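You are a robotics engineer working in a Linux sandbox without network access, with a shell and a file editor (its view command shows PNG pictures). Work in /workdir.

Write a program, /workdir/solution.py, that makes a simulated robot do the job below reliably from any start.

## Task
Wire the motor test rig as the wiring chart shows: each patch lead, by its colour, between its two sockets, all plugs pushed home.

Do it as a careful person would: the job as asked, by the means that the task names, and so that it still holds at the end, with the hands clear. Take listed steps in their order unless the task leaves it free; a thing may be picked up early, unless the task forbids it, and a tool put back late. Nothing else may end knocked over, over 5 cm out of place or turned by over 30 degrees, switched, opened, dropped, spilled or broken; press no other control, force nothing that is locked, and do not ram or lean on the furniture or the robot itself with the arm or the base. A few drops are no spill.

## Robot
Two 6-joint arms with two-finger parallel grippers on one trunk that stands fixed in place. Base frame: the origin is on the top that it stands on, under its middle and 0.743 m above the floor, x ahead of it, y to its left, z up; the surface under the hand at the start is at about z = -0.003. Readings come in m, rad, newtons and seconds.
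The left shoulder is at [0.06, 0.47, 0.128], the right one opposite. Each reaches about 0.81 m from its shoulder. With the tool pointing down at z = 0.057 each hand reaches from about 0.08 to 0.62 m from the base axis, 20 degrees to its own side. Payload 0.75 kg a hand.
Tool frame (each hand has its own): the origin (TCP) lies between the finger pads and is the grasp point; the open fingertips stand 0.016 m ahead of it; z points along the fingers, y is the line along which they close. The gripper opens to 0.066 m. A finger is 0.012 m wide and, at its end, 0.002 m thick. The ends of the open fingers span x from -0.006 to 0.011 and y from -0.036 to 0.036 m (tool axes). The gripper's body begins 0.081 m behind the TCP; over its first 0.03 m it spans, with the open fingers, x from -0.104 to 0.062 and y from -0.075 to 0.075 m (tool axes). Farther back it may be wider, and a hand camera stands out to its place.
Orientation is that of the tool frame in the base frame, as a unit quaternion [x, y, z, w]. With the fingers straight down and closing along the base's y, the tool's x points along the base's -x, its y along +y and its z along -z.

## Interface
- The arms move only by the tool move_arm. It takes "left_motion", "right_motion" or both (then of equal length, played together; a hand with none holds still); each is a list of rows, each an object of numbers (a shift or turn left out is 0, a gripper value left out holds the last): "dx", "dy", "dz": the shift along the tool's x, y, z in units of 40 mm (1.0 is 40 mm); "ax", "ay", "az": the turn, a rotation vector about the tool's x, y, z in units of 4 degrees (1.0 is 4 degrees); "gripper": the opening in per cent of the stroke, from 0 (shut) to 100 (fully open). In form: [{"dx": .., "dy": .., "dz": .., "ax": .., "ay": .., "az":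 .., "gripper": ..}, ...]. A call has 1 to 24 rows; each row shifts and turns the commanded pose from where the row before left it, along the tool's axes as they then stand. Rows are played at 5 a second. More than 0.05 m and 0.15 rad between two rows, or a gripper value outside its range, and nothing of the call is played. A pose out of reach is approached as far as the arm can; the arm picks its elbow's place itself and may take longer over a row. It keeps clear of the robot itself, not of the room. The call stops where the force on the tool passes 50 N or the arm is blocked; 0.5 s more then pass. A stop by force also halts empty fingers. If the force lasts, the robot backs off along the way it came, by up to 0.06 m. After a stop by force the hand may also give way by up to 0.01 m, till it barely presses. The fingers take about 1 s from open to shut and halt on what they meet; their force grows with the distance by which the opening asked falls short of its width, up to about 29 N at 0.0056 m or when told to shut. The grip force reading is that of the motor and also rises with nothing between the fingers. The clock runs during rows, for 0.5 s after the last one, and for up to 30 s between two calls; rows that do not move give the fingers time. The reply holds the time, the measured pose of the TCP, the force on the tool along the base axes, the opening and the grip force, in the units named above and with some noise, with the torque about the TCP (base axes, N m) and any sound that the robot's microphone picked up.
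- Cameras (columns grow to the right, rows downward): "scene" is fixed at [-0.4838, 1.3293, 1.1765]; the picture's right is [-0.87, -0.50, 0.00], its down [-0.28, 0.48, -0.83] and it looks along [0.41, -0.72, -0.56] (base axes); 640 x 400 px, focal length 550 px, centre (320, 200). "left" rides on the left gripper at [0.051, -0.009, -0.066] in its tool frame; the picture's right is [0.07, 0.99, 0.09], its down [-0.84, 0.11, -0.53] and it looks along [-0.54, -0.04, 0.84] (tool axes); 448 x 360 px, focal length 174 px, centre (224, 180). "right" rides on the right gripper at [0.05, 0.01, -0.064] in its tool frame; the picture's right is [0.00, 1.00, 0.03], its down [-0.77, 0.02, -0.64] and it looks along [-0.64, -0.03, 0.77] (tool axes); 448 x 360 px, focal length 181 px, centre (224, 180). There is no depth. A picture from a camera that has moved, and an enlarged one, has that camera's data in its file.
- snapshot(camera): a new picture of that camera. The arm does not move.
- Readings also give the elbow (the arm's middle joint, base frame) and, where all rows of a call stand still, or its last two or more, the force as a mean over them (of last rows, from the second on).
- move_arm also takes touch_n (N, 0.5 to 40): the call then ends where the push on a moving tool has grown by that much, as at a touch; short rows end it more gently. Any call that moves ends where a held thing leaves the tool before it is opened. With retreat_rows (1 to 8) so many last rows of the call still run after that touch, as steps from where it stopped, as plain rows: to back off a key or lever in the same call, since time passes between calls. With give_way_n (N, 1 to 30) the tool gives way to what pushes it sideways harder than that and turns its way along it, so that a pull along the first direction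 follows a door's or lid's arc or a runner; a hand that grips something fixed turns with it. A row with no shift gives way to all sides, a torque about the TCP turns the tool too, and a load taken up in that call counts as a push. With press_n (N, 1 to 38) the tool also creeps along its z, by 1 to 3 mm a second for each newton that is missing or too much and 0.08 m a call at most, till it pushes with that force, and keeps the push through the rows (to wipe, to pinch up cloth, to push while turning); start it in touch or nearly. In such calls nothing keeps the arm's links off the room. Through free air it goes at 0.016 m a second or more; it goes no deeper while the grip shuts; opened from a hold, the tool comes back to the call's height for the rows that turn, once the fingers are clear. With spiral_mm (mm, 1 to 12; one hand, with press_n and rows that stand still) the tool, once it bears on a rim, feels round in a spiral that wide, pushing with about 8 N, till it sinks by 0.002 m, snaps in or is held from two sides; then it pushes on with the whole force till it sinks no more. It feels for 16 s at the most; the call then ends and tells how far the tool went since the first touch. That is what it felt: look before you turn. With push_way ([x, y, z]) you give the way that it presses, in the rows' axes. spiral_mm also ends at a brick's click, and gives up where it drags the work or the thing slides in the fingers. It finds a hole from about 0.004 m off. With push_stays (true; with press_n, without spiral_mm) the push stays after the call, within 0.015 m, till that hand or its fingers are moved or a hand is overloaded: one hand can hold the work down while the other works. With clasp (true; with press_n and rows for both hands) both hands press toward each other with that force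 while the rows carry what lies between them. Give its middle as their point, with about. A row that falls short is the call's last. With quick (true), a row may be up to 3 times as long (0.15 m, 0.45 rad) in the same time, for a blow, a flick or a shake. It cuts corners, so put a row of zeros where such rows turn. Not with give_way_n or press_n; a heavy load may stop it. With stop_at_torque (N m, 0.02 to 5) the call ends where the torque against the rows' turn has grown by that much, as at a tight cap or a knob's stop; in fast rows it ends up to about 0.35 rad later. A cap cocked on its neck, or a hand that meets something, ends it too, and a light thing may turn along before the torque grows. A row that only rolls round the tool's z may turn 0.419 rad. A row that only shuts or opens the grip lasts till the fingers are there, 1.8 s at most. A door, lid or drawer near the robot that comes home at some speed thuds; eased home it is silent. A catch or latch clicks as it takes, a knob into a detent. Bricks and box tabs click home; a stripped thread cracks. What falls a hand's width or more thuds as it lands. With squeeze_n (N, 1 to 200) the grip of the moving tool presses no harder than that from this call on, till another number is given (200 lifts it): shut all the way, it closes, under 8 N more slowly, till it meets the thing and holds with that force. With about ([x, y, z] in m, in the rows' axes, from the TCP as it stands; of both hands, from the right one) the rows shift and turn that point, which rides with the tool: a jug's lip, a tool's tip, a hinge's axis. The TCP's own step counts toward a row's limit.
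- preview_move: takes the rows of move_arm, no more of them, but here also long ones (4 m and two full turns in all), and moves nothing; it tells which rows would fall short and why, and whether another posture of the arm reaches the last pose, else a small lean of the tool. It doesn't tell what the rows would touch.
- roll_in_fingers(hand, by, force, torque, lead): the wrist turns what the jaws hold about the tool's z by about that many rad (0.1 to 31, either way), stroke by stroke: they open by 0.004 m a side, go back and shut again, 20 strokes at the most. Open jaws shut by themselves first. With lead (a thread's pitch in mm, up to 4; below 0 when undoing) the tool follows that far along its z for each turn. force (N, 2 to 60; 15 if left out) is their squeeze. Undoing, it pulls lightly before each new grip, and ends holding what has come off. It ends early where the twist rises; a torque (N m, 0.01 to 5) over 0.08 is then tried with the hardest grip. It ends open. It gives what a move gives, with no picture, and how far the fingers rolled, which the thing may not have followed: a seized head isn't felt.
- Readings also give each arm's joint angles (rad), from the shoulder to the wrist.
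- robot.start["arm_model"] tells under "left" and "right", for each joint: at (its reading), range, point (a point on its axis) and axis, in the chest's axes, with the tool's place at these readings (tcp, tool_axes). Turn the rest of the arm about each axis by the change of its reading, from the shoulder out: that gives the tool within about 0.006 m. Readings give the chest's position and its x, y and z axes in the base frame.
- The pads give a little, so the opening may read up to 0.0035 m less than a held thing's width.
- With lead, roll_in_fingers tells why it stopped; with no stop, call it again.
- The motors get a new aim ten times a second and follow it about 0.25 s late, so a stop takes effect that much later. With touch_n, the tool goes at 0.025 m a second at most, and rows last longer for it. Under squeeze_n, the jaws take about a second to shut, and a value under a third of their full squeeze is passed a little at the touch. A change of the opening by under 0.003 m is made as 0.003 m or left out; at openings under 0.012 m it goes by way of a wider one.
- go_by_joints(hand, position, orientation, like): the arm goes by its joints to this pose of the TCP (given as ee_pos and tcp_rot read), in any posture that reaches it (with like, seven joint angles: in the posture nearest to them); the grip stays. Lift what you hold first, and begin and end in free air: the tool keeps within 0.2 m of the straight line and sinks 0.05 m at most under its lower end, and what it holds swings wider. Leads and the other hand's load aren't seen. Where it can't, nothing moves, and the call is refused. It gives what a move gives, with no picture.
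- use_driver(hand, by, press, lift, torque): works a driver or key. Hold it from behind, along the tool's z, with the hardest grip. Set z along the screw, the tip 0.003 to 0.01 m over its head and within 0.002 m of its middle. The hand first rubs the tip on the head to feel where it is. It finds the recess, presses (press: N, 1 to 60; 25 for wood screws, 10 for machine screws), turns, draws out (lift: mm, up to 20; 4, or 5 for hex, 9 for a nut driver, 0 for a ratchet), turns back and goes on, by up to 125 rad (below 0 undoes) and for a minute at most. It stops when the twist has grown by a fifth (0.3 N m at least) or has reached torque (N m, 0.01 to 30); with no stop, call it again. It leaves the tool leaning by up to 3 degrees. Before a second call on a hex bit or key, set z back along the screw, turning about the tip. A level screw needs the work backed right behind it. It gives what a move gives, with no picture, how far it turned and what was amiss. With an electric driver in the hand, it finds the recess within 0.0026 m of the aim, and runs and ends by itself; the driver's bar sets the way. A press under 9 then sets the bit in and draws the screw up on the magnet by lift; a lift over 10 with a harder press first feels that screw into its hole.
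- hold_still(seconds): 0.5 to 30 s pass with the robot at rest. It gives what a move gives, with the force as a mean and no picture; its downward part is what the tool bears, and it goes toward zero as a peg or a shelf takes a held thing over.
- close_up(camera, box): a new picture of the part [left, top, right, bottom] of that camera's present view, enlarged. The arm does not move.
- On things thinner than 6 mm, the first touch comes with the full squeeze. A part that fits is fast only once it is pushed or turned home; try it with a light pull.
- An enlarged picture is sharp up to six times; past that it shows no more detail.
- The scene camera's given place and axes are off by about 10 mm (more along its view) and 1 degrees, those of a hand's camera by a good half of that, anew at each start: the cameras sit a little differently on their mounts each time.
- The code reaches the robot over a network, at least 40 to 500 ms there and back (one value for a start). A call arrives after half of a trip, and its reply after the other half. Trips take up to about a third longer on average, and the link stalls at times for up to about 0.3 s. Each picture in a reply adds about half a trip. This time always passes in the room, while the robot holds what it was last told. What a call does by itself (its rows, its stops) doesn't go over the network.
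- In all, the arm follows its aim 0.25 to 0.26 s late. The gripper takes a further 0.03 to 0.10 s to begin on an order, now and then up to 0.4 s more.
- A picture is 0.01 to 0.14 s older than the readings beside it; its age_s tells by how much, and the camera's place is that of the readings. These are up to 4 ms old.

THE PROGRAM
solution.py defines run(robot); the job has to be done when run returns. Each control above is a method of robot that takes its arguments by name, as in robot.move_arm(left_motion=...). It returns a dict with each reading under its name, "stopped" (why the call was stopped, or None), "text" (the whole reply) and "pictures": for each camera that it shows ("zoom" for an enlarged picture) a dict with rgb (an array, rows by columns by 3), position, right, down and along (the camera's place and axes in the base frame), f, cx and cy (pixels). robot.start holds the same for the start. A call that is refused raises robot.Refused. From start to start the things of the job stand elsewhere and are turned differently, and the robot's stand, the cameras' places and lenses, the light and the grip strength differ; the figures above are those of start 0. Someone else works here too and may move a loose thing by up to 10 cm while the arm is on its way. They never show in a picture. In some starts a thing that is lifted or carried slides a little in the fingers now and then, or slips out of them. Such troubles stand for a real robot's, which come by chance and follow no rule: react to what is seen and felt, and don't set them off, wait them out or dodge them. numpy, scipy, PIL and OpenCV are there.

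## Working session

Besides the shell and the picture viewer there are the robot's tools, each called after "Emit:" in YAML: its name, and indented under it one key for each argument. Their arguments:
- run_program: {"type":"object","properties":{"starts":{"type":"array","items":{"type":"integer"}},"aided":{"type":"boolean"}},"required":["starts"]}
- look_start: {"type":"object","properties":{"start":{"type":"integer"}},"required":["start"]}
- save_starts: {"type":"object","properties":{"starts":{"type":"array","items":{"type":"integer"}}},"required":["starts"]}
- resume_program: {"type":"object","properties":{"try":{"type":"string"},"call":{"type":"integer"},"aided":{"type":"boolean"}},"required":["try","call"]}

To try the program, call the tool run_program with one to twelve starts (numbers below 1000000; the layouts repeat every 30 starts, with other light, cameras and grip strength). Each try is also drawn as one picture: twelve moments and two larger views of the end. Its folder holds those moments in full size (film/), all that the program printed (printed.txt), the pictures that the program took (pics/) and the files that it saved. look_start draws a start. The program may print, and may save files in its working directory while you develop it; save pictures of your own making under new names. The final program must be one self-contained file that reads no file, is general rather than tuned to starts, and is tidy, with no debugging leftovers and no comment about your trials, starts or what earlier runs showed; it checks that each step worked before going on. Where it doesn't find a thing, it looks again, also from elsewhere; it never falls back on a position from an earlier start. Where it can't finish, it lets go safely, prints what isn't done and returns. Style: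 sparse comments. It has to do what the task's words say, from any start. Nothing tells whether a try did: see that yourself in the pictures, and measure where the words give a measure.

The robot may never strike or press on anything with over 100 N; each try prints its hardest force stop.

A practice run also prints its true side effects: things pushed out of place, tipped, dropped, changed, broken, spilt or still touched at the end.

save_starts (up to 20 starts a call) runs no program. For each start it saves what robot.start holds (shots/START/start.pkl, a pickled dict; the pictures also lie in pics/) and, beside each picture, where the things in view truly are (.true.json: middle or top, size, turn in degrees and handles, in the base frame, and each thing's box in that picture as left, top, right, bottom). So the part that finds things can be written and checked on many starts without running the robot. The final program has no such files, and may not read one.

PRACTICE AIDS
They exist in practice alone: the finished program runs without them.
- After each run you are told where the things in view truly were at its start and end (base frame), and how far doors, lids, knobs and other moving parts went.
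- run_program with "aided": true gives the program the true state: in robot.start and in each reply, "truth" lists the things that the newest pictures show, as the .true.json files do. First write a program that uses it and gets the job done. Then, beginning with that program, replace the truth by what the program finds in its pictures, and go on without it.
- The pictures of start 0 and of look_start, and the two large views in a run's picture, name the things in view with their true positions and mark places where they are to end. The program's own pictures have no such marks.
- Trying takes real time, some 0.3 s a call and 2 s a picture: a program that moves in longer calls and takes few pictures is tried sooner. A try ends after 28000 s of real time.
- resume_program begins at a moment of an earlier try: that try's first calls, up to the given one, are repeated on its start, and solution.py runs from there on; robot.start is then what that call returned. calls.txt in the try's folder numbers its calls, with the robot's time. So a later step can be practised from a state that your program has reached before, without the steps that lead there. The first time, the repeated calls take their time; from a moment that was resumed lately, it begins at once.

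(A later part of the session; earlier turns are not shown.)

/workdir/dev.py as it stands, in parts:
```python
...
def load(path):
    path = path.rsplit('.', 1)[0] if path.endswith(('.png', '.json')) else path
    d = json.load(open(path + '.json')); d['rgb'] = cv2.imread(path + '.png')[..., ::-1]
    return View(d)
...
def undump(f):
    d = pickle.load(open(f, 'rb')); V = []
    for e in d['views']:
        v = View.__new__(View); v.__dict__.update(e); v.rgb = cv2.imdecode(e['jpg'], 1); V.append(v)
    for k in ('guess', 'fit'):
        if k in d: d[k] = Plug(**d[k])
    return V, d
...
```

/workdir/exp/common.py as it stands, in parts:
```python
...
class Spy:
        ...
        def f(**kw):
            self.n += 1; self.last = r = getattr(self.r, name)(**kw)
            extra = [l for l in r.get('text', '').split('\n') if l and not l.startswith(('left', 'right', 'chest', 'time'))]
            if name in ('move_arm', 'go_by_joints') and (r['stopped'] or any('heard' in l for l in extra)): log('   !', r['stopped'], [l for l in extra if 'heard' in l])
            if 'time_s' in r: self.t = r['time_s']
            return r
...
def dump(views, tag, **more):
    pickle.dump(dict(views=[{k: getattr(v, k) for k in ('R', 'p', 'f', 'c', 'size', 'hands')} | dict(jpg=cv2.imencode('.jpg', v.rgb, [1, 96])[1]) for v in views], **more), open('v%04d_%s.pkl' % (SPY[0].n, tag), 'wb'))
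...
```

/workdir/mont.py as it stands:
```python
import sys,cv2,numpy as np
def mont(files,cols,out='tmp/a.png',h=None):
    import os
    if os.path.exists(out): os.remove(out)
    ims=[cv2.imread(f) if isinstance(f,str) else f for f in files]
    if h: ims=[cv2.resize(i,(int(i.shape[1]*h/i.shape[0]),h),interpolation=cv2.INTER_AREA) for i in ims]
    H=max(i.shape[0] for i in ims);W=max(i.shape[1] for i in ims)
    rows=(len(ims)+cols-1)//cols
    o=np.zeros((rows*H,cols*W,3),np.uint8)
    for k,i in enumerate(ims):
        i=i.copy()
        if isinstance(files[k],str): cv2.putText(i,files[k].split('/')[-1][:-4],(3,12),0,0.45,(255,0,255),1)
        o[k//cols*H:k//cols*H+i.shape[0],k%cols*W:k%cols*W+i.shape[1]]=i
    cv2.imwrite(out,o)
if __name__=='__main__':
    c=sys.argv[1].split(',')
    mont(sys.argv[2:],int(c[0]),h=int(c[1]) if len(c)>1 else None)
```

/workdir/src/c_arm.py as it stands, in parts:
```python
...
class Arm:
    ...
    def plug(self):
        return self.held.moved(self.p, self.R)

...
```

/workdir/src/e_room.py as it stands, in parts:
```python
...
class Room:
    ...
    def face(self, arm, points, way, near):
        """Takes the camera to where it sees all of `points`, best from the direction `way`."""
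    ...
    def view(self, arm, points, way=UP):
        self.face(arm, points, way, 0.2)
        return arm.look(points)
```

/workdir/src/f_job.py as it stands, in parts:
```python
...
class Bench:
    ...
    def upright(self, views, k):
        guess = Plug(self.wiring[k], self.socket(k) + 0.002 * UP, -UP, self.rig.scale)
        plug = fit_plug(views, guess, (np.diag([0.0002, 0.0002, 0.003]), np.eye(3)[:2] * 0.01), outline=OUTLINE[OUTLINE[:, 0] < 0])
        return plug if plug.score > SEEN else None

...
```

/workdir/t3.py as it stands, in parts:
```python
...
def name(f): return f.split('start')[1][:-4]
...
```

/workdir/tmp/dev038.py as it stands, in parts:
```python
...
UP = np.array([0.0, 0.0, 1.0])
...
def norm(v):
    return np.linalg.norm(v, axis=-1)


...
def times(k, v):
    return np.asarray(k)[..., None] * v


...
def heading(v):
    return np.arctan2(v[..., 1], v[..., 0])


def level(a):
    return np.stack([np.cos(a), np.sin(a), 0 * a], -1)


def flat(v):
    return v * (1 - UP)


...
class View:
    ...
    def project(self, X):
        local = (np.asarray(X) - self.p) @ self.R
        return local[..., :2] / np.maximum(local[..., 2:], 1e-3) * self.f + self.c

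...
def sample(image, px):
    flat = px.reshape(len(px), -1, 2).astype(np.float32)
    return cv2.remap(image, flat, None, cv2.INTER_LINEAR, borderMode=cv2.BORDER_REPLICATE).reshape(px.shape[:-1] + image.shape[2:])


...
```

```bash
cd /workdir && cat src/f_job.py; cat exp/hooks.py; cat sum.sh; cat log.sh; ls runs | tail -20; ls
```

```text
# Camera places round the rig from which an arm is calibrated: ahead, toward its own side, up, and the hand's roll.
STATIONS = ((-0.02, 0.06, 0.24, 0.8), (-0.14, 0.05, 0.19, 2.0), (-0.15, 0.16, 0.2, 0.9), (-0.07, 0.2, 0.15, 0.0),
            (0.02, 0.17, 0.22, -0.7), (-0.03, 0.14, 0.24, -2.0), (-0.12, 0.08, 0.17, -1.0), (-0.06, 0.09, 0.14, 0.2))
# How far over the panel the face of a plug that is home may seem to be.
PROUD = 0.0013


class Bench:
    """Finds out where things are."""

    def __init__(self, robot):
        self.arms = self.left, self.right = [Arm(robot, "left"), Arm(robot, "right")]
        self.left.pair = self.right.pair = self.arms
        self.rig = Rig()
        self.room = Room(self.arms, self.rig)
        self.rng = self.room.rng
        self.wiring, self.loose, self.duds = [], [], []

    def nearest(self, X):
        return sorted(self.arms, key=lambda arm: norm(X - arm.shoulder))

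    def socket(self, k):
        return self.rig.world(SOCKETS[k])

    def find_rig(self):
        rig, room = self.rig, self.room
        for arm in (self.right, self.left):
            for x, y in ((0.32, -0.06), (0.39, -0.06), (0.25, -0.06), (0.32, 0.08), (0.32, -0.2), (0.46, 0.0)):
                guess = np.array([x, y, 0.04])
                view = room.view(arm, patch(guess, (0.11, 0.24, 0)))
                px = find_sockets(view, guess)
                if px is None:
                    continue
                R, p, _ = solve_pose(view, SOCKETS, px, np.eye(3), guess)
                view = room.view(arm, p + patch(0, (0.105, 0.145, 0)) @ R.T)
                px = find_sockets(view, p)
                if px is None:
                    continue
                R, p, _ = solve_pose(view, SOCKETS, px, np.eye(3), p)
                quarters = [arm.look(p + patch(mid, (0.05, 0.07, 0)) @ R.T) for mid in patch(0, (0.048, 0.068, 0))[::2]]
                rig.panel, rig.yaw = Panel([view] + quarters, R, p), heading(R[:, 0])
                rig.p = view.at_height(view.project(p), guess[2])
                rig.scale = norm(rig.p - view.p) / norm(p - view.p)
                return arm
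            room.park(arm)
        raise Trouble("the rig wasn't found")

    def calibrate(self, first):
        rig, room, sightings = self.rig, self.room, []
        for _ in range(3):
            for arm in (first, room.other(first)):
                for ahead, aside, up, roll in STATIONS:
                    shift = self.rng.normal(0, 0.04, (300, 3))
                    q = arm.joints(*arm.facing(rig.p + (ahead, aside * arm.out, up) + shift, rig.p, roll * arm.out))
                    cost = norm(shift) + barred(arm.leeway(q) - 0.05) + barred(room.clearance(arm, q, STROKE) - 0.015)
                    with suppress(Trouble):
                        room.travel(arm, q, cost)
                        sightings += filter(None, [rig.sight(arm.look(), 0.06)])
                room.park(arm)
            if all(sum(s.view.arm is arm for s in sightings) >= 6 for arm in self.arms):
                if calibrate(self.arms, sightings, rig) < 0.001:
                    return
        raise Trouble("the arms couldn't be calibrated on the rig")

    def find_chart(self):
        rig, room = self.rig, self.room
        for arm in (self.right, self.left):
            for x, y in ((0.24, 0.06), (0.24, 0.14), (0.24, -0.03), (0.33, 0.06), (0.18, 0.06)):
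                guess, axes = rig.world((x, y, 0.06)), rig.R @ CHART_LEAN
                view = room.view(arm, guess + patch(0, (0.1, 0.2, 0)) @ axes.T, axes[:, 2])
                found = read_chart(view, guess, axes)
                if found:
                    self.wiring, px = found
                    R, p, _ = solve_pose(view, SOCKETS, px, axes, guess)
                    size = (rig.table - view.p[2]) / (p - 0.134 * R[:, 0] - view.p)[2]
                    room.chart = view.p + size * (p - view.p), R, size
                    return
            room.park(arm)
        raise Trouble("the chart couldn't be read")

    def prepare(self):
        for arm in self.arms:
            arm.renew_aim()
            self.room.park(arm)
        self.calibrate(self.find_rig())
        self.find_chart()
        self.take_stock()

    def plugs_in(self, view, colour, centre):
        """The plugs of one colour that a picture shows lying on the table or on the rig."""
        rig, found = self.rig, []
        for floor in (rig.table, rig.p[2]):
            guesses = barrels(view, colour, flat(centre) + UP * (floor + BARREL_R * rig.scale), rig.scale)
            guesses = [guess for guess in guesses if floor == rig.table or rig.beside(guess.at(MIDDLE)) < 0.008]
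            gaps = [self.room.distance(np.linspace(guess.at(MIDDLE), view.p, 40)) for guess in guesses]
            guesses = [guess for guess, gap in zip(guesses, gaps) if gap.min() > 0 and coloured(view, guess) > 0.6]
            found += filter(None, [fit_lying(view, guess) for guess in guesses[:8]])
        for plug in found:
            plug.score -= 0.06 * sum(norm(plug.at(MIDDLE) - dud) < 0.02 for dud in self.duds)
        found = sorted((plug for plug in found if plug.score > SEEN), key=lambda plug: -plug.score)
        return [a for k, a in enumerate(found) if all(norm(a.at(MIDDLE) - b.at(MIDDLE)) > 0.011 for b in found[:k])]

    def survey(self, spot, colours):
        arm, other = self.nearest(spot)
        self.room.park(other)
        view = self.room.view(arm, patch(spot, (0.105, 0.105, 0)))
        found = [plug for colour in colours for plug in self.plugs_in(view, colour, spot)]
        self.loose = found + [plug for plug in self.loose if plug.colour not in colours or (
            norm(plug.at(MIDDLE) - spot) > 0.07 and all(norm(plug.face - new.face) > 0.01 for new in found))]
        return found

    def expect(self, colour, spot):
        self.loose.insert(0, Plug(colour, spot + UP * (BARREL_R + MIDDLE), -UP, self.rig.scale, 1.0))

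    def search_spots(self):
        spots = np.array([[x, y, self.rig.table] for y in (-0.24, 0.19, 0.05, -0.1, -0.37, 0.3) for x in (0.44, 0.29, 0.14)])
        spots += flat(self.rng.normal(0, 0.012, 3))
        on_rig = self.rig.beside(spots) < -0.01
        return np.vstack([spots[~on_rig], flat(spots[on_rig]) + UP * self.rig.p])

    def take_stock(self):
        for spot in self.search_spots():
            if any(sum(plug.colour == colour and plug.score > PLAIN for plug in self.loose) < 2 for colour in COLOURS):
                with suppress(Trouble):
                    self.survey(spot, COLOURS)

    def find(self, colour, anchor):
        """Loose plugs of a colour: where they were last seen, else anywhere that they can be."""
        hints = [plug.at(MIDDLE) for plug in sorted(self.loose, key=lambda plug: -plug.score) if plug.colour == colour][:3]
        spots, found = self.search_spots(), []
        if anchor is not None:
            spots = spots[norm(flat(spots - anchor)) < LEAD + 0.1]
        for j, spot in enumerate(hints + sorted(spots, key=lambda spot: norm(spot - hints[0]) if hints else 0)):
            with suppress(Trouble):
                found += self.survey(spot, [colour])
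            if found and (j >= 2 or best_fit(found).score > PLAIN):
                return found
        self.duds = []
        raise Trouble(f"no loose {colour} plug was found")

    def measure(self, arm, views, play=0.0007):
        """Finds how the plug sits in the fingers; `play` is how far it may seem to lie off their middle."""
        pivots = np.array([arm.R[:, 1], np.cross(arm.R[:, 1], arm.plug.way)])
        plug = fit_plug(views, arm.plug, *[(times((slide, play, slide), arm.R.T), times((pivot, 0.025), pivots))
                                           for slide, pivot in ((0.002, 0.1), (0.005, 0.35))])
        as_before = max(norm(plug.at(t) - arm.plug.at(t)) for t in (PIN, -BARREL)) < 0.003
        if plug.score < SEEN - (0.15 if as_before else 0.04):
            raise Trouble(f"the plug isn't seen in the {arm.side} hand")
        arm.held = plug.seen_from(arm.p, arm.R)

    def offset(self, view, k):
        """The shift of a picture's camera that makes it show socket k just where the rig is known to have it."""
        sighting = self.rig.sight(view, 0.012) or self.rig.sight(view.arm.look(), 0.012)
        return self.socket(k) - self.rig.shown(sighting, SOCKETS[k]) if sighting else np.full(3, np.inf)

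    def watch(self, arm, k, turn=0.0):
        """Takes an arm's camera to where it sees socket k from the side."""
        X = self.socket(k)
        self.room.face(arm, patch(X + 0.02 * UP, 0.04), level(heading(arm.shoulder - X) + turn) + 0.7 * UP, 0.25)

    def socket_views(self, arms, k):
        views = [arm.look(patch(self.socket(k) + 0.02 * UP, (0.04, 0.04, 0.03))) for arm in arms]
        shifts = [self.offset(view, k) for view in views]
        least = min(shifts, key=norm)
        if norm(least) > 0.005:
            raise Trouble("the rig isn't seen where it was")
        for view, shift in zip(views, shifts):
            view.p = view.p + (shift if norm(shift - least) < 0.004 else least)
        return views

    def note_rig(self, sighting):
        """Takes the rig's place from a sighting, if that shows it to have moved; tells whether the sighting is credible."""
        if not sighting:
            return False
        rig, axes = self.rig, sighting.view.R @ sighting.axes
        place = rig.shown(sighting, sighting.mid)
        if abs(place[2] - rig.p[2]) > 0.006 or axes[2, 2] < 0.995:
            return False
        if norm(flat(place - rig.world(sighting.mid))) > 0.0015 or abs(heading(axes[:, 0]) - rig.yaw) > 0.015:
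            rig.yaw = heading(axes[:, 0])
            rig.p = rig.p + flat(place - rig.world(sighting.mid))
        return True

    def follow_rig(self, arm):
        for way in (UP, *UP + 0.6 * level(heading(arm.shoulder - self.rig.p) + np.array([0.8, -0.8]))):
            view = self.room.view(arm, patch(self.rig.p, (0.13, 0.18, 0)), way)
            for reach, turns in ((0.02, [0]), (0.11, np.linspace(-0.6, 0.6, 7))):
                sightings = [s for s in (self.rig.sight(view, reach, turn) for turn in turns) if s and s.count >= 12]
                if self.note_rig(max(sightings, key=lambda s: s.count, default=None)):
                    return
        raise Trouble("the rig isn't seen")

    def check_rig(self, arm, k):
        """Tells whether the arm's camera shows socket k in its place; if not, a free hand looks for the rig."""
        in_place = norm(self.offset(arm.look(patch(self.socket(k), (0.07, 0.07, 0))), k)) < 0.003
        if not in_place:
            self.follow_rig(self.room.other(arm) if arm.held else arm)
        return in_place

    def strays(self, views, plug, k):
        """Where both pictures show a cable between socket k and the plug over it, counted from the socket."""
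        rig, X, shown = self.rig, self.socket(k), []
        cells = np.moveaxis(np.mgrid[-13:14, -13:14, 1:1000 * (plug.face - X)[2] + 2], 0, -1) / 1000
        blank = cv2.erode(np.uint8(grey(rig.panel.rgb) > 0.7 * np.median(rig.panel.rgb)), np.ones((5, 5)))
        for view in views:
            px, zoom = view.project(X + cells), view.f / norm(plug.face - view.p)
            to_barrel, to_pin = [rod_distance(px, *view.project([plug.face, plug.at(t)])) / zoom for t in (-TAIL, PIN)]
            like = {colour: likeness(sample(view.rgb, px), colour) * (to_pin > 0.003) for colour in COLOURS}
            like[plug.colour] *= to_barrel > 0.009
            like["black"] *= 0.7 * sample(blank, rig.panel.sheet.cell(rig.local(view.at_height(px, X[2])))[..., ::-1])
            shown.append([like[colour] > 0.4 for colour in COLOURS if colour != "white"])
        return cells[np.all(shown, 0).any(0) & (norm(flat(cells)) < 0.013)]

    def upright(self, views, k):
        guess = Plug(self.wiring[k], self.socket(k) + 0.002 * UP, -UP, self.rig.scale)
        plug = fit_plug(views, guess, (np.diag([0.0002, 0.0002, 0.003]), np.eye(3)[:2] * 0.01), outline=OUTLINE[OUTLINE[:, 0] < 0])
        return plug if plug.score > SEEN else None

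    def is_home(self, plug):
        return plug is not None and plug.face[2] < self.rig.p[2] + PROUD

    def standing(self, k, trusted):
        """The plug in socket k as it is best seen from three sides, or None; one look may do for a trusted plug."""
        arm, other = self.nearest(self.socket(k))
        self.room.park(other)
        if not trusted:
            self.follow_rig(arm)
        found = []
        for turn in (0.5, 0, 1.0):
            with suppress(Trouble):
                self.watch(arm, k, turn * arm.out)
                found.append(self.upright(self.socket_views([arm], k), k))
            if trusted and len(found) == 1 and self.is_home(found[0]):
                break
        if not found:
            raise Trouble("the socket isn't seen")
        return best_fit(list(filter(None, found)))
import sys
def _fit(r, views, guess, *a, **kw):
    who = sys._getframe(2).f_code.co_name
    if who == 'measure': arm = sys._getframe(2).f_locals['arm']; who = sys._getframe(3).f_code.co_name; log('  held', who, arm.side, show(r.seen_from(arm.p, arm.R)))
    elif who == 'pick': log('  fit', who, world(r), 'moved', (1000 * (r.face - guess.face)).round(1))
    dump(views, who, guess=D(guess), fit=D(r), ranges=a, kw=kw)
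after(None, 'fit_plug', _fit)
after(Bench, 'offset', lambda r, self, view, k: norm(r) > 0.002 and log('  reg', view.arm.side, (1000 * r).round(1)))
after(None, 'fit_loose', lambda r, view, plug: (log('  fit pick', world(r), 'moved', (1000 * (r.face - plug.face)).round(1)), dump([view, plug.view], 'pick', guess=D(plug), fit=D(r))))
after(Bench, 'follow_rig', lambda r, self, arm: log(' rig', self.rig.p, round(self.rig.yaw, 3)))
after(Job, 'hold_down', lambda r, self, arm, k: (log(' holding', self.rig.local(arm.p + arm.R @ FINGERTIPS), SOCKETS[k], arm.force), scene('hold')))
LAST = [None]
after(Arm, 'look', lambda r, *a: LAST.__setitem__(0, r))
after(Bench, 'survey', lambda r, self, spot, colours: (log(' survey', spot, [world(p) for p in r]), draw(LAST[0], r, 'survey'), dump([LAST[0]], 'survey', spot=spot)))
before(Job, 'plug_in', lambda self, k, mate: (log('PLUG_IN', k, self.wiring[k]), save_state(self)))
before(Job, 'approach', lambda self, arm, plug, g: log(' pick', arm.side, world(plug), 'tilt %.0f beta %.0f along %.4f' % (np.degrees(np.arcsin(g[0][2])), np.degrees(g[1]), g[2])))
after(Arm, 'grip', lambda r, arm, opening, **kw: opening == 0 and log('  shut', arm.side, arm.width, arm.squeeze))
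after(Job, 'trail', lambda r, self, arm, k, w: log(' trailed', arm.far_end, arm.plug.way))
after(Job, 'lay_down', lambda r, self, arm, spot: log(' laid', spot))
after(Job, 'plan_pass', lambda r, self, A, *a: log(' pass options', np.isfinite(r[2]).sum(), 'cost %.2f' % r[2].min(initial=9), len(r[2]) and world(A.held.moved(*A.pose(r[0][r[2].argmin()])))))
after(Job, 'rock', lambda r, self, arm, R, k, forces, m: len(forces) > 1 and log(' pushed', r, (1000 * (arm.plug.face - self.socket(k))).round(1)))
after(Arm, 'settle', lambda r, arm, p, R, *a, **kw: r or log('  unsettled', (1000 * (arm.p - p)).round(1)))
def _dip(f):
    def g(self, arm, R, k, tip):
        X = self.socket(k); n = SPY[0].n; A = rot_z(heading(X - arm.shoulder)); a = 1000 * (arm.plug.at(PIN) - X) @ A; r = f(self, arm, R, k, tip); log('  dip', a.round(1), (1000 * (arm.plug.at(PIN) - X) @ A).round(1), r, SPY[0].n - n); return r
    return g
Job.dip = _dip(Job.dip)
before(Job, 'reseat', lambda self, k, h: (log('RESEAT', k), save_state(self)))
before(Job, 'replug', lambda self, k, h: (log('REPLUG', k), save_state(self)))
before(Job, 'fetch_end', lambda self, k, m: (log('REPLUG fetch', k), save_state(self)))
before(Job, 'sweep', lambda self, arm, p, R, way, far: log(' SWEEP', way))
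after(Bench, 'strays', lambda r, *a: len(r) > 8 and log('  strays', len(r), (norm(flat(r)) < 0.008).sum(), (1000 * r.mean(0)).round()))
after(Bench, 'upright', lambda r, self, views, k: log('  upright', k, len(views), r and 'h %.1f' % (1000 * (r.face[2] - self.rig.p[2])), r and round(r.score, 2)))
after(Job, 'come_over', lambda r, self, arm, held, face, *a: arm.outlet and log('  over', arm.side, 'outlet %d' % arm.outlet, 'exit %.0f' % np.degrees(heading(arm.outlet * r[1][:, 0])), 'far %.0f' % np.degrees(heading(arm.far_end - face)), 'q5 %.1f' % arm.q[5]))
def _top(r, self, arm, R, k, f):
    if len(self.room.filled) in (4, 8): draw(self.room.view(self.room.other(arm), patch(self.rig.p, (0.12, 0.17, 0))), [], 'top%d' % len(self.room.filled))
after(Job, 'push_home', _top)
NT = [0]
def _trouble(self, *a):
    NT[0] += 1; log('TROUBLE', str(a[0])[:130], [f.name for f in traceback.extract_stack()[:-1] if f.name != 'g'][-4:]); scene('trouble')
    if NT[0] > 34 or SPY[0].t > 3600: raise SystemError('too many troubles')
Trouble.__init__ = _trouble
for d in /workdir/runs/$1*; do echo; echo "== ${d##*/}"; grep -E 'PLUG_IN|RESEAT|REPLUG|SWEEP|TROUBLE|HOME|Error|pushed False|thud' $d/printed.txt | sed "s/'//g" | awk '{n=substr($1,2)} /PLUG_IN/{printf "%s:%s%s ", n, substr($5,1,3), $4; next} /SWEEP/{printf "sw "; next} /RESEAT|REPLUG/{printf "%s:%s%s ", n, $3, $4; next} /pushed/{printf "nosnap "; next} /TROUBLE/{$1="";$2="";$3=""; sub(/\[[a-z_]*, [a-z_]*, /,"["); printf "\n %s:%s ", n, substr($0,3,110); next} {printf "\n%s", substr($0,1,40)}'; done
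grep . /workdir/runs/$1/printed.txt | awk -v a=$2 -v b=$3 '/^\[/{n=substr($1,2)+0} n>=a&&n<=b' | tr -s ' ' | cut -c1-${W:-170}
041_start32
042_start32
043_start32
044_start33
046_start33
047_start32
048_start32
049_start32
050_start30
050_start32
050_start33
050_start34
050_start36
050_start37
050_start38
050_start39
050_start42
050_start44
050_start45
050_start46
build.sh
dev.py
e1.py
e2.py
e3.py
e4.py
e5.py
e6.py
e7.py
e8.py
e9.py
ed.py
exp
fake.py
last.sh
log.sh
mkres.py
mont.py
old
pics
pics.sh
plot.py
py
runs
shots
solution.py
src
start0
sum.sh
t1.py
t10.py
t11.py
t12.py
t13.py
t14.py
t15.py
t2.py
t3.py
t4.py
t5.py
t6.py
t7.py
t8.py
t9.py
tmp
```

```bash
cd /workdir && W=170 sh log.sh 050_start33 805 945 | head -120
```

```text
[809 1456s] held sight_plug left face [ 6.7 -0.2 32.7] beta 16.7 wy -0.001 score 0.62
[813 1460s] held sight_plug left face [ 6.5 -0.1 32.4] beta 16.5 wy 0.002 score 0.62
[817 1467s] dip [0.4 0.5 2.5] [ 1. -0.2 -2.7] True 1
[822 1477s] ! None ['heard: snap']
[824 1483s] pushed True [-0.6 -0.6 -0.8]
[829 1487s] upright 8 2 h 0.2 0.72
[833 1496s] PLUG_IN 2 red
[837 1502s] survey [0.129 0.089 0.005] ['red [0.177 0.168 0.005] [-0.37 0.93 -0.03] 0.68']
[837 1502s] pick left red [0.177 0.168 0.005] [-0.37 0.93 -0.03] 0.68 tilt -0 beta 99 along -0.0040
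[840 1508s] fit pick red [0.178 0.168 0.005] [-0.37 0.93 -0.03] 0.74 moved [ 0.2 0. -0.1]
[845 1515s] shut left 0.0116 33.3
[847 1517s] held meet left face [ 5.8 -0.1 13.7] beta 95.6 wy 0.030 score 0.67
[847 1517s] pass options 1278 cost -0.65 red [0.354 0.063 0.234] [-0.14 0.75 -0.64] 0.67
[849 1523s] held meet left face [ 5.9 -0.4 14.2] beta 95.4 wy 0.022 score 0.82
[852 1529s] held meet left face [ 7.4 0.1 10.4] beta 101.0 wy 0.018 score 0.81
[857 1536s] shut right 0.0119 32.9
[861 1539s] held hand_over right face [ 8.2 -1.1 30. ] beta 19.5 wy -0.025 score 0.79
[864 1549s] over right outlet 1 exit -125 far -176 q5 0.0
[869 1553s] held sight_plug right face [ 7.9 -0.3 30. ] beta 19.4 wy -0.011 score 0.63
[869 1553s] strays 43 0 [-2. 11. 6.]
[873 1557s] held sight_plug right face [ 7.7 -0.1 30. ] beta 18.7 wy -0.009 score 0.62
[874 1560s] dip [ 0. -0.1 1.7] [-0.3 0. -4.6] True 1
[881 1575s] ! None ['heard: snap']
[883 1581s] pushed True [-1.2 -1.3 0.4]
[888 1586s] upright 2 2 h 1.9 0.76
[894 1596s] rig [ 0.358 -0.018 0.044] 0.064
[896 1599s] upright 2 1 h 1.2 0.77
[898 1602s] upright 2 1 h 1.5 0.82
[900 1606s] upright 2 1 h 0.9 0.85
[904 1615s] rig [ 0.358 -0.018 0.044] 0.064
[906 1618s] upright 5 1 h 1.2 0.76
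[908 1621s] upright 11 1 h -0.2 0.82
[910 1624s] upright 4 1 h -0.3 0.71
[912 1627s] upright 10 1 h -0.0 0.61
[914 1630s] upright 3 1 h -0.7 0.79
[916 1633s] upright 9 1 h -1.2 0.81
[920 1642s] upright 2 1 h 1.1 0.76
[922 1645s] upright 8 1 h 0.1 0.81
[924 1648s] upright 1 1 h -0.7 0.67
[926 1652s] upright 7 1 h 0.3 0.67
[928 1654s] upright 0 1 h 0.0 0.87
[930 1657s] upright 6 1 h -0.5 0.71
[932 1663s] HOME 12 {0, 1, 2, 3, 4, 5, 6, 7, 8, 9, 10, 11}
```

```bash
cd /workdir && cat t4.py | head -50; ./py t4.py 050 sight_plug,upright 330 5 33:865-907; ls runs/050_start33 | head -30
```

```text
from t3 import *
# t4.py run kind S ncols start:from-to[:step] ...
run, kind, S, n = sys.argv[1], sys.argv[2], int(sys.argv[3]), int(sys.argv[4]); ims = []
for a in sys.argv[5:]:
    s, r, *st = a.split(':'); lo, hi = (list(map(int, r.split('-'))) * 2)[:2]
    fs = [f for f in sorted(glob.glob(f'runs/{run}_start{s}/v*.pkl')) if lo <= int(f.split('/v')[1][:4]) <= hi and any(k in f.split('/v')[1] for k in kind.split(','))]
    for f in fs[::int(st[0]) if st else 1]:
        V, d = undump(f)
        for v in V: ims.append(tile(v, [d['fit']] + ([d['guess']] if os.environ.get('G') else []), name(f) + ' %.2f' % d['fit'].score, S, np.zeros((0, 3))))
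sheet(ims, n)
calls.txt
d0054_1_survey.jpg
d0056_2_survey.jpg
d0058_3_survey.jpg
d0062_4_survey.jpg
d0064_5_survey.jpg
d0066_6_survey.jpg
d0068_7_survey.jpg
d0072_8_survey.jpg
d0076_9_survey.jpg
d0139_0_survey.jpg
d0199_trouble.jpg
d0208_1_survey.jpg
d0283_trouble.jpg
d0292_2_survey.jpg
d0356_3_top4.jpg
d0360_4_survey.jpg
d0421_5_survey.jpg
d0476_trouble.jpg
d0488_6_survey.jpg
d0560_7_survey.jpg
d0620_8_top8.jpg
d0624_9_survey.jpg
d0683_trouble.jpg
d0695_0_survey.jpg
d0763_1_survey.jpg
d0837_2_survey.jpg
d0933_end.jpg
d0935_3_final.jpg
film
```

View /workdir/tmp/a.png

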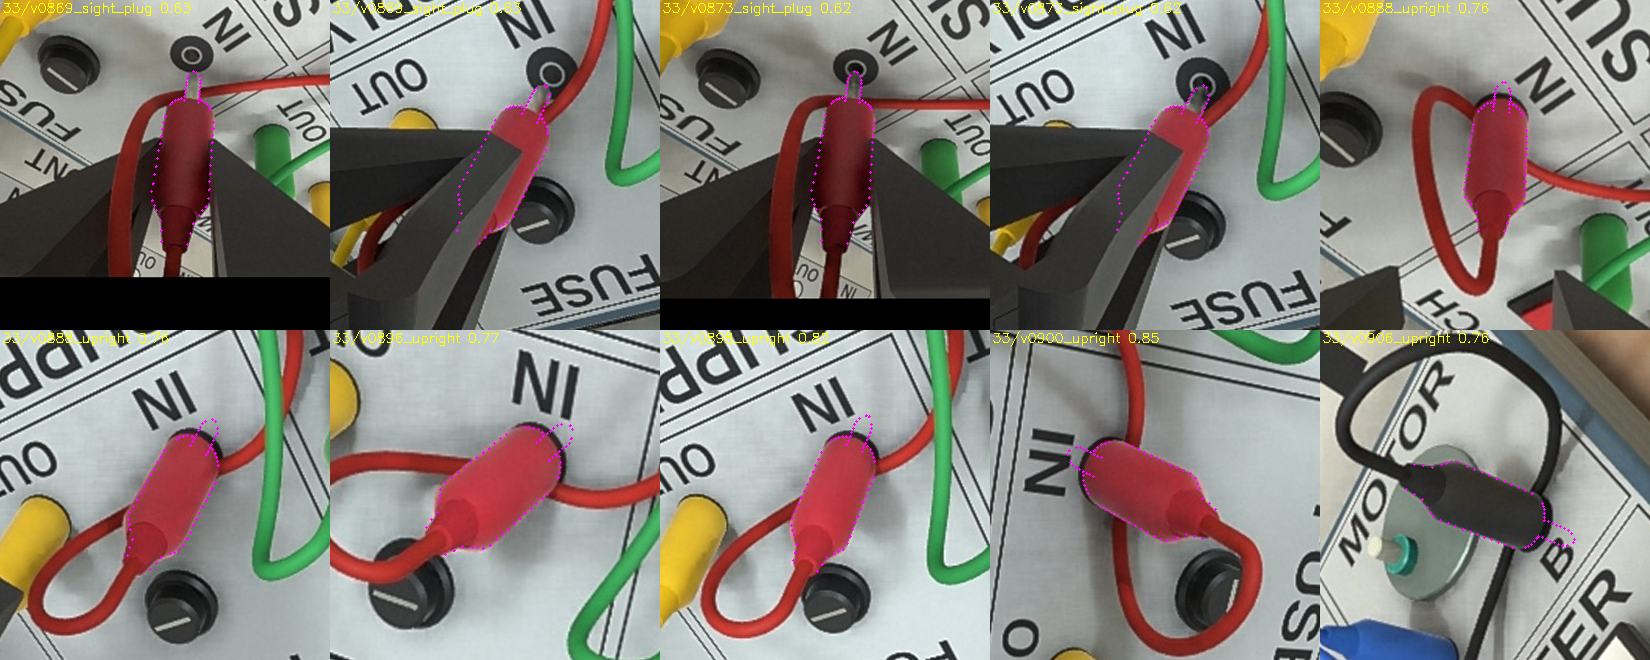

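```bash
cd /workdir && cat src/d_plug.py | head -150; cat t3.py; cat t15.py; ls runs | cut -c1-3 | uniq | tr '\n' ' '
```

```text
COLOURS = ("red", "yellow", "green", "white", "blue", "black")
# A plug at scale 1, measured along its axis from the barrel's face.
PIN, PIN_R, BARREL, BARREL_R, TAIL = 0.017, 0.002, 0.028, 0.0065, 0.040
MIDDLE = -0.015
# A lead's length between its plugs' tails, and how far apart these are taken.
LEAD, TETHER = 0.27, 0.21
# The scores from which an outline counts as seen, and as plainly seen.
SEEN, PLAIN = 0.48, 0.55


def ramp(x, low, high):
    return np.clip((x - low) / (high - low), 0, 1)


def likeness(rgb, colour):
    """How much each pixel looks like the plastic of that colour, 0 to 1."""
    r, g, b = np.moveaxis(rgb.astype(np.float32), -1, 0)
    top, low = np.maximum(np.maximum(r, g), b) + 8, np.minimum(np.minimum(r, g), b) + 8
    if colour == "red":
        return ramp((r - np.maximum(g, b)) / top, 0.33, 0.55)
    if colour == "yellow":
        return ramp((r - b) / top, 0.5, 0.8) * ramp(g / top, 0.42, 0.55)
    if colour == "green":
        return ramp((g - r) / top, 0.15, 0.4) * ramp((g - b) / top, 0.03, 0.2)
    if colour == "blue":
        return ramp((b - np.maximum(r, g)) / top, 0.15, 0.33)
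    if colour == "white":
        return ramp(low / top, 0.55, 0.9) * ramp(low, 60, 220)
    return ramp(top, 120, 55) * ramp((top - low) / (top + 10), 0.3, 0.14)


class Plug:
    def __init__(self, colour, face, way, scale, score=0.0):
        self.colour, self.face, self.way, self.scale, self.score = colour, np.asarray(face, float), unit(way), scale, score

    def at(self, t):
        return self.face + times(t * self.scale, self.way)

    def width(self, t):
        return 2 * self.scale * np.interp(t, (-TAIL, -0.0345, -BARREL, 0, 0.001), (0.0026, 0.0034, BARREL_R, BARREL_R, PIN_R))

    def moved(self, p, R):
        return Plug(self.colour, p + apply(R, self.face), apply(R, self.way), self.scale, self.score)

    def seen_from(self, p, R):
        return self.moved(-apply(back(R), p), back(R))

    def reversed(self):
        return Plug(self.colour, self.at(2 * MIDDLE), -self.way, self.scale)

    def surroundings(self, margin=0.012):
        return np.vstack([patch(self.at(t), margin) for t in (PIN, -TAIL)])

    def grasp(self, across, angle, along, depth):
        """Tool pose that closes `across` the plug at `along`, the fingers at `angle` to its axis and `depth` past it."""
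        R = frame(self.way, np.cross(across, self.way)) @ rot_y(-angle)
        return self.at(along) - R[..., 0] * 0.0035 - times(0.016 - depth, R[..., 2]), R


def plug_outline():
    """Points on a plug's outline and its direction there, each as along, sideways and round the rim."""
    half = [(-0.0385, 0.0027, 0, 1, 0.15, 0), (-0.036, 0.0031, 0, 1, 0.15, 0), (-0.0335, 0.0035, 0, 1, 0.15, 0)]
    half += [(-BARREL - t, BARREL_R - 0.55 * t, 0, 1, 0.55, 0) for t in (0.0032, 0.002, 0.0008)]
    half += [(t, BARREL_R, 0, 1, 0, 0) for t in np.linspace(-0.0265, -0.002, 11)]
    half += [(-0.0002, 0.006 * np.sin(a), 0.006 * np.cos(a), 0.1, -np.cos(a), np.sin(a)) for a in np.linspace(0.45, 1.1, 5)]
    half += [(t, PIN_R, 0, 1, 0, 0) for t in np.linspace(0.005, 0.0145, 7)]
    half += [(0.016, 0.0016, 0, 1, -0.6, 0), (PIN, 0.0004, 0.0008, 0.2, -1, 0)]
    return np.vstack([half, np.multiply(half, (1, -1, 1, -1, 1, -1))])


OUTLINE = plug_outline()


def sample(image, px):
    flat = px.reshape(len(px), -1, 2).astype(np.float32)
    return cv2.remap(image, flat, None, cv2.INTER_LINEAR, borderMode=cv2.BORDER_REPLICATE).reshape(px.shape[:-1] + image.shape[2:])


def hidden(view, X):
    """Which points a finger of either hand hides from the camera."""
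    along = X[:, None] + np.arange(0.001, 0.1, 0.002)[:, None] * unit(view.p - X)[:, None]
    covered = np.zeros(len(X), bool)
    for p, R, width in view.hands:
        x, y, z = np.moveaxis((along - p) @ R, -1, 0)
        depth, y = 0.0165 - z, np.abs(y) - width / 2
        covered |= ((depth > 0) & (y > -0.0003) & (y < 0.0035 + 0.33 * depth)
                    & (x > -0.002 - 0.36 * depth) & (x < 0.0085 + 0.21 * depth)).any(1)
    return covered


def contours(shade):
    """A picture's thin edges, each as the square of its normal in complex numbers."""
    dy, dx = np.gradient(cv2.GaussianBlur(shade, (0, 0), 0.9), axis=(0, 1))
    square = ((dx + 1j * dy) ** 2).sum(-1)
    slope = 1000 * np.sqrt(square)
    thin = cv2.Canny(np.int16(slope.real), np.int16(slope.imag), 80, 160, L2gradient=True) > 0
    return thin * square / (np.abs(square) + 0.09)


class Evidence:
    """One picture, prepared for judging where a plug of one colour is."""

    def __init__(self, view, colour):
        shade = np.sqrt(view.rgb.astype(np.float32) + 6)
        edges = contours(shade)
        self.tints = np.dstack([shade, likeness(view.rgb, colour)]).astype(np.float32)
        self.edges = np.dstack([edges.real, edges.imag]).astype(np.float32)
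        self.view, self.blurred = view, {}
        # White and black take on the hue of whatever lights them, so their colour counts for little.
        self.weight = 0.08 if colour in ("white", "black") else 0.2

    def marks(self, faces, ways, outline, gap):
        """For each pose, how well the picture bears out each point of the outline that is in sight."""
        view = self.view
        sight = unit(faces - view.p)
        side = unit(np.cross(ways, sight))
        axes = np.stack([ways, side, times(np.sign(dot(ways, sight)), np.cross(ways, side))], 1)
        points = faces[:, None] + outline[:, :3] @ axes
        px = view.project(points)
        normal = unit(view.project(points + 1e-4 * outline[:, 3:] @ axes) - px) @ [[0, -1], [1, 0]]
        zoom, metal = view.f / norm(faces[0] - view.p), outline[:, 0] > 0
        if gap not in self.blurred:
            blur, spread = max(0.55 * gap * zoom, 0.5), max(0.8 * gap * zoom, 0.9)
            self.blurred[gap] = cv2.GaussianBlur(self.tints, (0, 0), blur), 2.5 * spread * cv2.GaussianBlur(self.edges, (0, 0), spread)
        tints, edges = self.blurred[gap]
        step = times(zoom * np.where(metal, min(gap, 0.0012), gap), normal)
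        jump = sample(tints, px - step) - sample(tints, px + step)
        contour = np.clip((sample(edges, px) @ (1, -1j) * (normal @ (1, 1j)) ** 2).real, 0, 1)
        marks = 0.65 * contour + 0.35 - 0.7 / (norm(jump[..., :3]) + 2) + self.weight * ~metal * jump[..., 3]
        # Seen end on, the outline shrinks to a few pixels and proves little.
        marks = 0.3 + times(ramp(norm(np.cross(ways, sight)), 0.1, 0.38), marks - 0.3)
        inside = ((px > 0) & (px < view.size - 1)).all(-1)
        return (marks * inside)[:, inside[0] & ~hidden(view, points[0] + step[0] / zoom @ view.R[:, :2].T)]


def search_plug(evidence, guess, shifts, turns, outline=OUTLINE, herd=210):
    """Searches the plug's pose round a guess; `shifts` and `turns` are the vectors by which it may be off."""
    # Two cameras never quite agree; the second one gives way.
    discord = 0.0008 * unit(np.cross(guess.face - evidence[0].view.p, guess.face - evidence[-1].view.p))
    swings, rng = np.cross(turns, guess.way), np.random.default_rng(0)

    def judge(x, gap):
        ways = unit(guess.way + x[:, 3:5] @ swings)
        faces = guess.at(-0.008) + x[:, :3] @ shifts + 0.008 * guess.scale * ways
        marks = np.hstack([e.marks(faces + j * x[:, 5:] * discord, ways, guess.scale * outline, gap) for j, e in enumerate(evidence)])
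        return marks.sum(1) / max(marks.shape[1], 0.5 * len(outline) * len(evidence)) - 0.002 * dot(x, x), faces, ways

    # Differential evolution, from coarse to fine; the herd is thinned at each stage.
import os; os.environ['OMP_NUM_THREADS']='1'
from dev import *
from multiprocessing import Pool
cv2.setNumThreads(1)
def bench(f):
    st=pickle.load(open(sorted(glob.glob(os.path.dirname(f)+'/state*'))[0],'rb')); b=Bench.__new__(Bench); rig=b.rig=Rig(); rig.p,rig.yaw,rig.scale=st['rig']; b.wiring=st['job']['wiring']
    rig.panel = Panel.__new__(Panel); rig.panel.sheet = Sheet(np.zeros(3), np.eye(3), (0.115, 0.155), 0.0005); rig.panel.rgb = cv2.imdecode(st['panel'], 1); rig.panel.spots = print_spots(); return b
def refit(f):
    V,d=undump(f); g=d['guess']; kind=f.rsplit('_',1)[1][:-4]
    if 'ranges' in d: return fit_plug(V,g,*d['ranges'],**d['kw'])
    if kind=='pick': return fit_plug(V,g,*[(np.diag([0.0015, 0.0015, z]), [0.04 * UP, t * np.cross(UP, g.way)]) for z,t in ((0.0007,0.02),(0.003,0.15))])
    if kind=='standing': return fit_plug(V,g,(np.diag([0.0002, 0.0002, 0.003]), np.eye(3)[:2] * 0.01), outline=OUTLINE[OUTLINE[:, 0] < 0])
    R,play=(min(V[0].hands,key=lambda h:h[2])[1],0.002) if kind=='over' else (d['R'],0.0007)
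    pivots = np.array([R[:, 1], np.cross(R[:, 1], g.way)])
    return fit_plug(V, g, *[(times((slide, play, slide), R.T), times((pivot, 0.025), pivots)) for slide, pivot in ((0.002, 0.1), (0.005, 0.35))])
def gap(a,b): return 1000*max(norm(a.at(t)-b.at(t)) for t in (PIN,-0.02))
def tile(v,plugs,label,S=300,dots=None):
    px=np.vstack([v.project(p.surroundings(0.007 if dots is None else 0.012)) for p in plugs]); c=(px.min(0)+px.max(0))/2; h=min(np.ptp(px,axis=0).max()/2,230); k=S/2/h
    im=cv2.warpAffine(v.rgb[...,::-1],np.array([[k,0,S/2-k*c[0]],[0,k,S/2-k*c[1]]]),(S,S),flags=cv2.INTER_CUBIC)
    def put(X,col,r=4):
        for x in v.project(X): cv2.circle(im,tuple(int(a) for a in np.clip(((x-c)*k+S/2)*4,-9999,9999)),r,col,-1,shift=2)
    for plug,col in zip(plugs,[(255,0,255),(255,255,0),(0,255,0)]):
        sight = unit(plug.face - v.p); side = unit(np.cross(plug.way, sight)); rim = np.cross(plug.way, side); rim *= np.sign(rim @ np.cross(sight, side))
        put(plug.face + plug.scale * OUTLINE[:, :3] @ np.stack([plug.way, side, rim]),col)
    if dots is not None and len(dots): put(dots[::5],(0,255,255),1)
    cv2.putText(im,label,(2,12),0,0.45,(0,255,255)); return im
def sheet(ims,n=6):
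    while len(ims)%n: ims.append(ims[0]*0)
    cv2.imwrite('tmp/a.png',np.vstack([np.hstack(ims[i:i+n]) for i in range(0,len(ims),n)]))
def name(f): return f.split('start')[1][:-4]
if __name__=='__main__':
    FILES=sorted(f for f in glob.glob('runs/%s*/v*.pkl'%sys.argv[1]) if 'survey' not in f)
    with Pool(2) as P: R=P.map(refit,FILES)
    pickle.dump({f:D(p) for f,p in zip(FILES,R)},open('tmp/R.pkl','wb'))
import glob,re,sys,numpy as np
H={}
for run in sys.argv[1:]:
  for d in sorted(glob.glob(f'runs/{run}_*')):
    for l in open(d+'/printed.txt'):
        m=re.search(r'upright (\d+) (\d) (h (\S+) (\S+)|None)',l)
        if m and not (m.group(1)=='7' and d[-2:] in('33','46') and run=='038'): H.setdefault((m.group(1) in('7','10'),m.group(2)),[]).append((float(m.group(4) or 'nan'),float(m.group(5) or 0),d[5:].replace('_start','/'),l.split()[0][1:]))
for k,v in sorted(H.items()):
    h=np.array([a[0] for a in v]); print(k,len(h),'none',np.isnan(h).sum(),np.nanpercentile(h,[2,16,50,84,98]).round(1),[a for a in v if a[0]>=1.0])
002 004 005 006 007 008 009 010 011 012 013 014 015 016 017 018 019 020 021 022 023 024 025 026 027 028 029 030 031 032 033 034 035 036 037 038 039 040 041 042 043 044 046 047 048 049 050 
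```

```bash
cd /workdir && cat src/a_base.py
```

```text
from collections import namedtuple
from contextlib import suppress

import numpy as np
import cv2
from scipy import ndimage
from scipy.optimize import least_squares
from scipy.spatial.transform import Rotation

UP = np.array([0.0, 0.0, 1.0])
rad = np.radians


def unit(v):
    v = np.asarray(v, float)
    return v / (np.linalg.norm(v, axis=-1, keepdims=True) + 1e-12)


def norm(v):
    return np.linalg.norm(v, axis=-1)


def dot(a, b):
    return np.sum(a * b, -1)


def times(k, v):
    return np.asarray(k)[..., None] * v


def apply(R, v):
    return (R @ np.asarray(v)[..., None])[..., 0]


def back(R):
    return np.swapaxes(R, -1, -2)


def rot(v):
    v = np.asarray(v, float)
    return cv2.Rodrigues(v)[0] if v.ndim == 1 else Rotation.from_rotvec(v).as_matrix()


def rotvec(R):
    return Rotation.from_matrix(R).as_rotvec()


def rot_y(a):
    return rot(times(a, [0, 1, 0]))


def rot_z(a):
    return rot(times(a, UP))


def swing(a, b):
    """The shortest turn that takes direction a to direction b."""
    axis = np.cross(a, b)
    return rot(times(np.arctan2(norm(axis), dot(a, b)), unit(axis)))


def frame(z, x):
    z, x = np.broadcast_arrays(unit(z), x)
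    y = unit(np.cross(z, x))
    return np.stack([np.cross(y, z), y, z], -1)


def wrap(a):
    return (a + np.pi) % (2 * np.pi) - np.pi


def heading(v):
    return np.arctan2(v[..., 1], v[..., 0])


def level(a):
    return np.stack([np.cos(a), np.sin(a), 0 * a], -1)


def flat(v):
    return v * (1 - UP)


def patch(centre, half):
    """The corners of a box round `centre`."""
    return centre + half * (np.indices((2, 2, 2)).reshape(3, -1).T * 2 - 1)


def tool_axes(yaw, lean=0.0):
    """Fingers down, leaning by `lean` toward `yaw`; the camera sits on the side away from `yaw`."""
    return rot_z(yaw) @ rot_y(np.pi - lean)


UPPER = np.hypot(0.0595, 0.3)
KINK = np.arctan2(0.0595, 0.3)
FORE, HAND = 0.3, 0.1998
# The joints are kept off their stops, the elbow and the wrist off their stretched poses.
Q_LOW = np.array([-2.2, -0.9, 0.55, -2.9, 0.33, -2.95])
Q_HIGH = np.array([2.2, 1.17, 3.0, 2.9, 2.12, 2.95])


def links(shoulder, q):
    q = np.moveaxis(q, -1, 0)
    turn = rot_z(q[0])
    elbow = shoulder + (turn @ rot_y(q[1] + KINK))[..., 2] * UPPER
    fore = turn @ rot_y(q[1] + q[2]) @ rot_z(q[3])
    return elbow, fore, fore @ rot_y(q[4]) @ rot_z(q[5])


def forward(shoulder, q):
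    elbow, fore, R = links(shoulder, q)
    return elbow + fore[..., 2] * FORE + R[..., 2] * HAND, R


def inverse(shoulder, p, R):
    w = p - R[..., 2] * HAND - shoulder
    bend = np.arccos(np.clip((dot(w, w) - UPPER ** 2 - FORE ** 2) / (2 * UPPER * FORE), -1, 1))
    lift = np.arctan2(norm(flat(w)), w[..., 2]) - np.arctan2(FORE * np.sin(bend), UPPER + FORE * np.cos(bend))
    W = back(rot_z(heading(w)) @ rot_y(lift + bend)) @ R
    return np.stack([heading(w), lift - KINK, bend + KINK, heading(W[..., 2]),
                     np.arccos(np.clip(W[..., 2, 2], -1, 1)), np.arctan2(W[..., 2, 1], -W[..., 2, 0])], -1)


class View:
    def __init__(self, picture):
        self.rgb = np.ascontiguousarray(picture["rgb"], np.uint8)
        u, _, vt = np.linalg.svd(np.array([picture[k] for k in ("right", "down", "along")], float).T)
        self.R, self.p = u @ vt, np.array(picture["position"], float)
        self.f, self.c = float(picture["f"]), np.array([picture["cx"], picture["cy"]], float) - 0.5
        self.size = np.array(self.rgb.shape[1::-1])

    def project(self, X):
        local = (np.asarray(X) - self.p) @ self.R
        return local[..., :2] / np.maximum(local[..., 2:], 1e-3) * self.f + self.c

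    def rays(self, px):
        xy = (np.asarray(px, float) - self.c) / self.f
        return unit(np.concatenate([xy, np.ones_like(xy[..., :1])], -1) @ self.R.T)

    def at_height(self, px, z):
        d = self.rays(px)
        return self.p + d * ((z - self.p[2]) / d[..., 2:])
```

```bash
cd /workdir && cat > t16.py <<'EOF'
from t3 import *
def band(view, plug, z):
    X = flat(plug.face) + UP * z
    r = np.arange(-0.002, 0.0125, 0.0001)
    ways = level(heading(view.p - X) + np.linspace(-0.45, 0.45, 9))
    rgb = sample(view.rgb, view.project(X + times(r, ways[:, None]))).astype(float)
    return rgb, (view.p - X)[2] / norm(flat(view.p - X))
def job(f):
    V, d = undump(f); z = d['guess'].face[2] - 0.002
    return [(name(f), f.split('/')[1][:3], d['fit'].colour, j, len(V), 1000 * (d['fit'].face[2] - z), d['fit'].score, *band(v, d['fit'], z)) for j, v in enumerate(V)]
if __name__ == '__main__':
    F = [f for r in sys.argv[1:] for f in sorted(glob.glob(f'runs/{r}_*/v*upright.pkl'))]
    with Pool(2) as P: R = sum(P.map(job, F), [])
    pickle.dump(R, open('tmp/band.pkl', 'wb')); print(len(R))
EOF
./py t16.py 037 038 050
cat > t17.py <<'EOF'
from dev import *
R = pickle.load(open('tmp/band.pkl','rb'))
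cols=[]
for c in ('red','yellow','green','blue','white'):
    S=sorted([r for r in R if r[2]==c and r[6]>0.48 and r[3]==r[4]-1], key=lambda r:-r[5])
    im=np.vstack([np.repeat(np.median(r[7],0)[None],4,0) for r in S[:230]]); im=np.repeat(im,2,1); im=np.vstack([im,np.zeros((920-len(im),im.shape[1],3))])
    im=np.ascontiguousarray(im[...,::-1],np.uint8)
    for i in range(0,min(len(S),230),6): cv2.putText(im,'%.1f'%S[i][5],(250,4*i+8),0,0.35,(255,0,255))
    cols.append(im)
cv2.imwrite('tmp/a.png',np.hstack(cols))
EOF
./py t17.py
```

```text
1452
```

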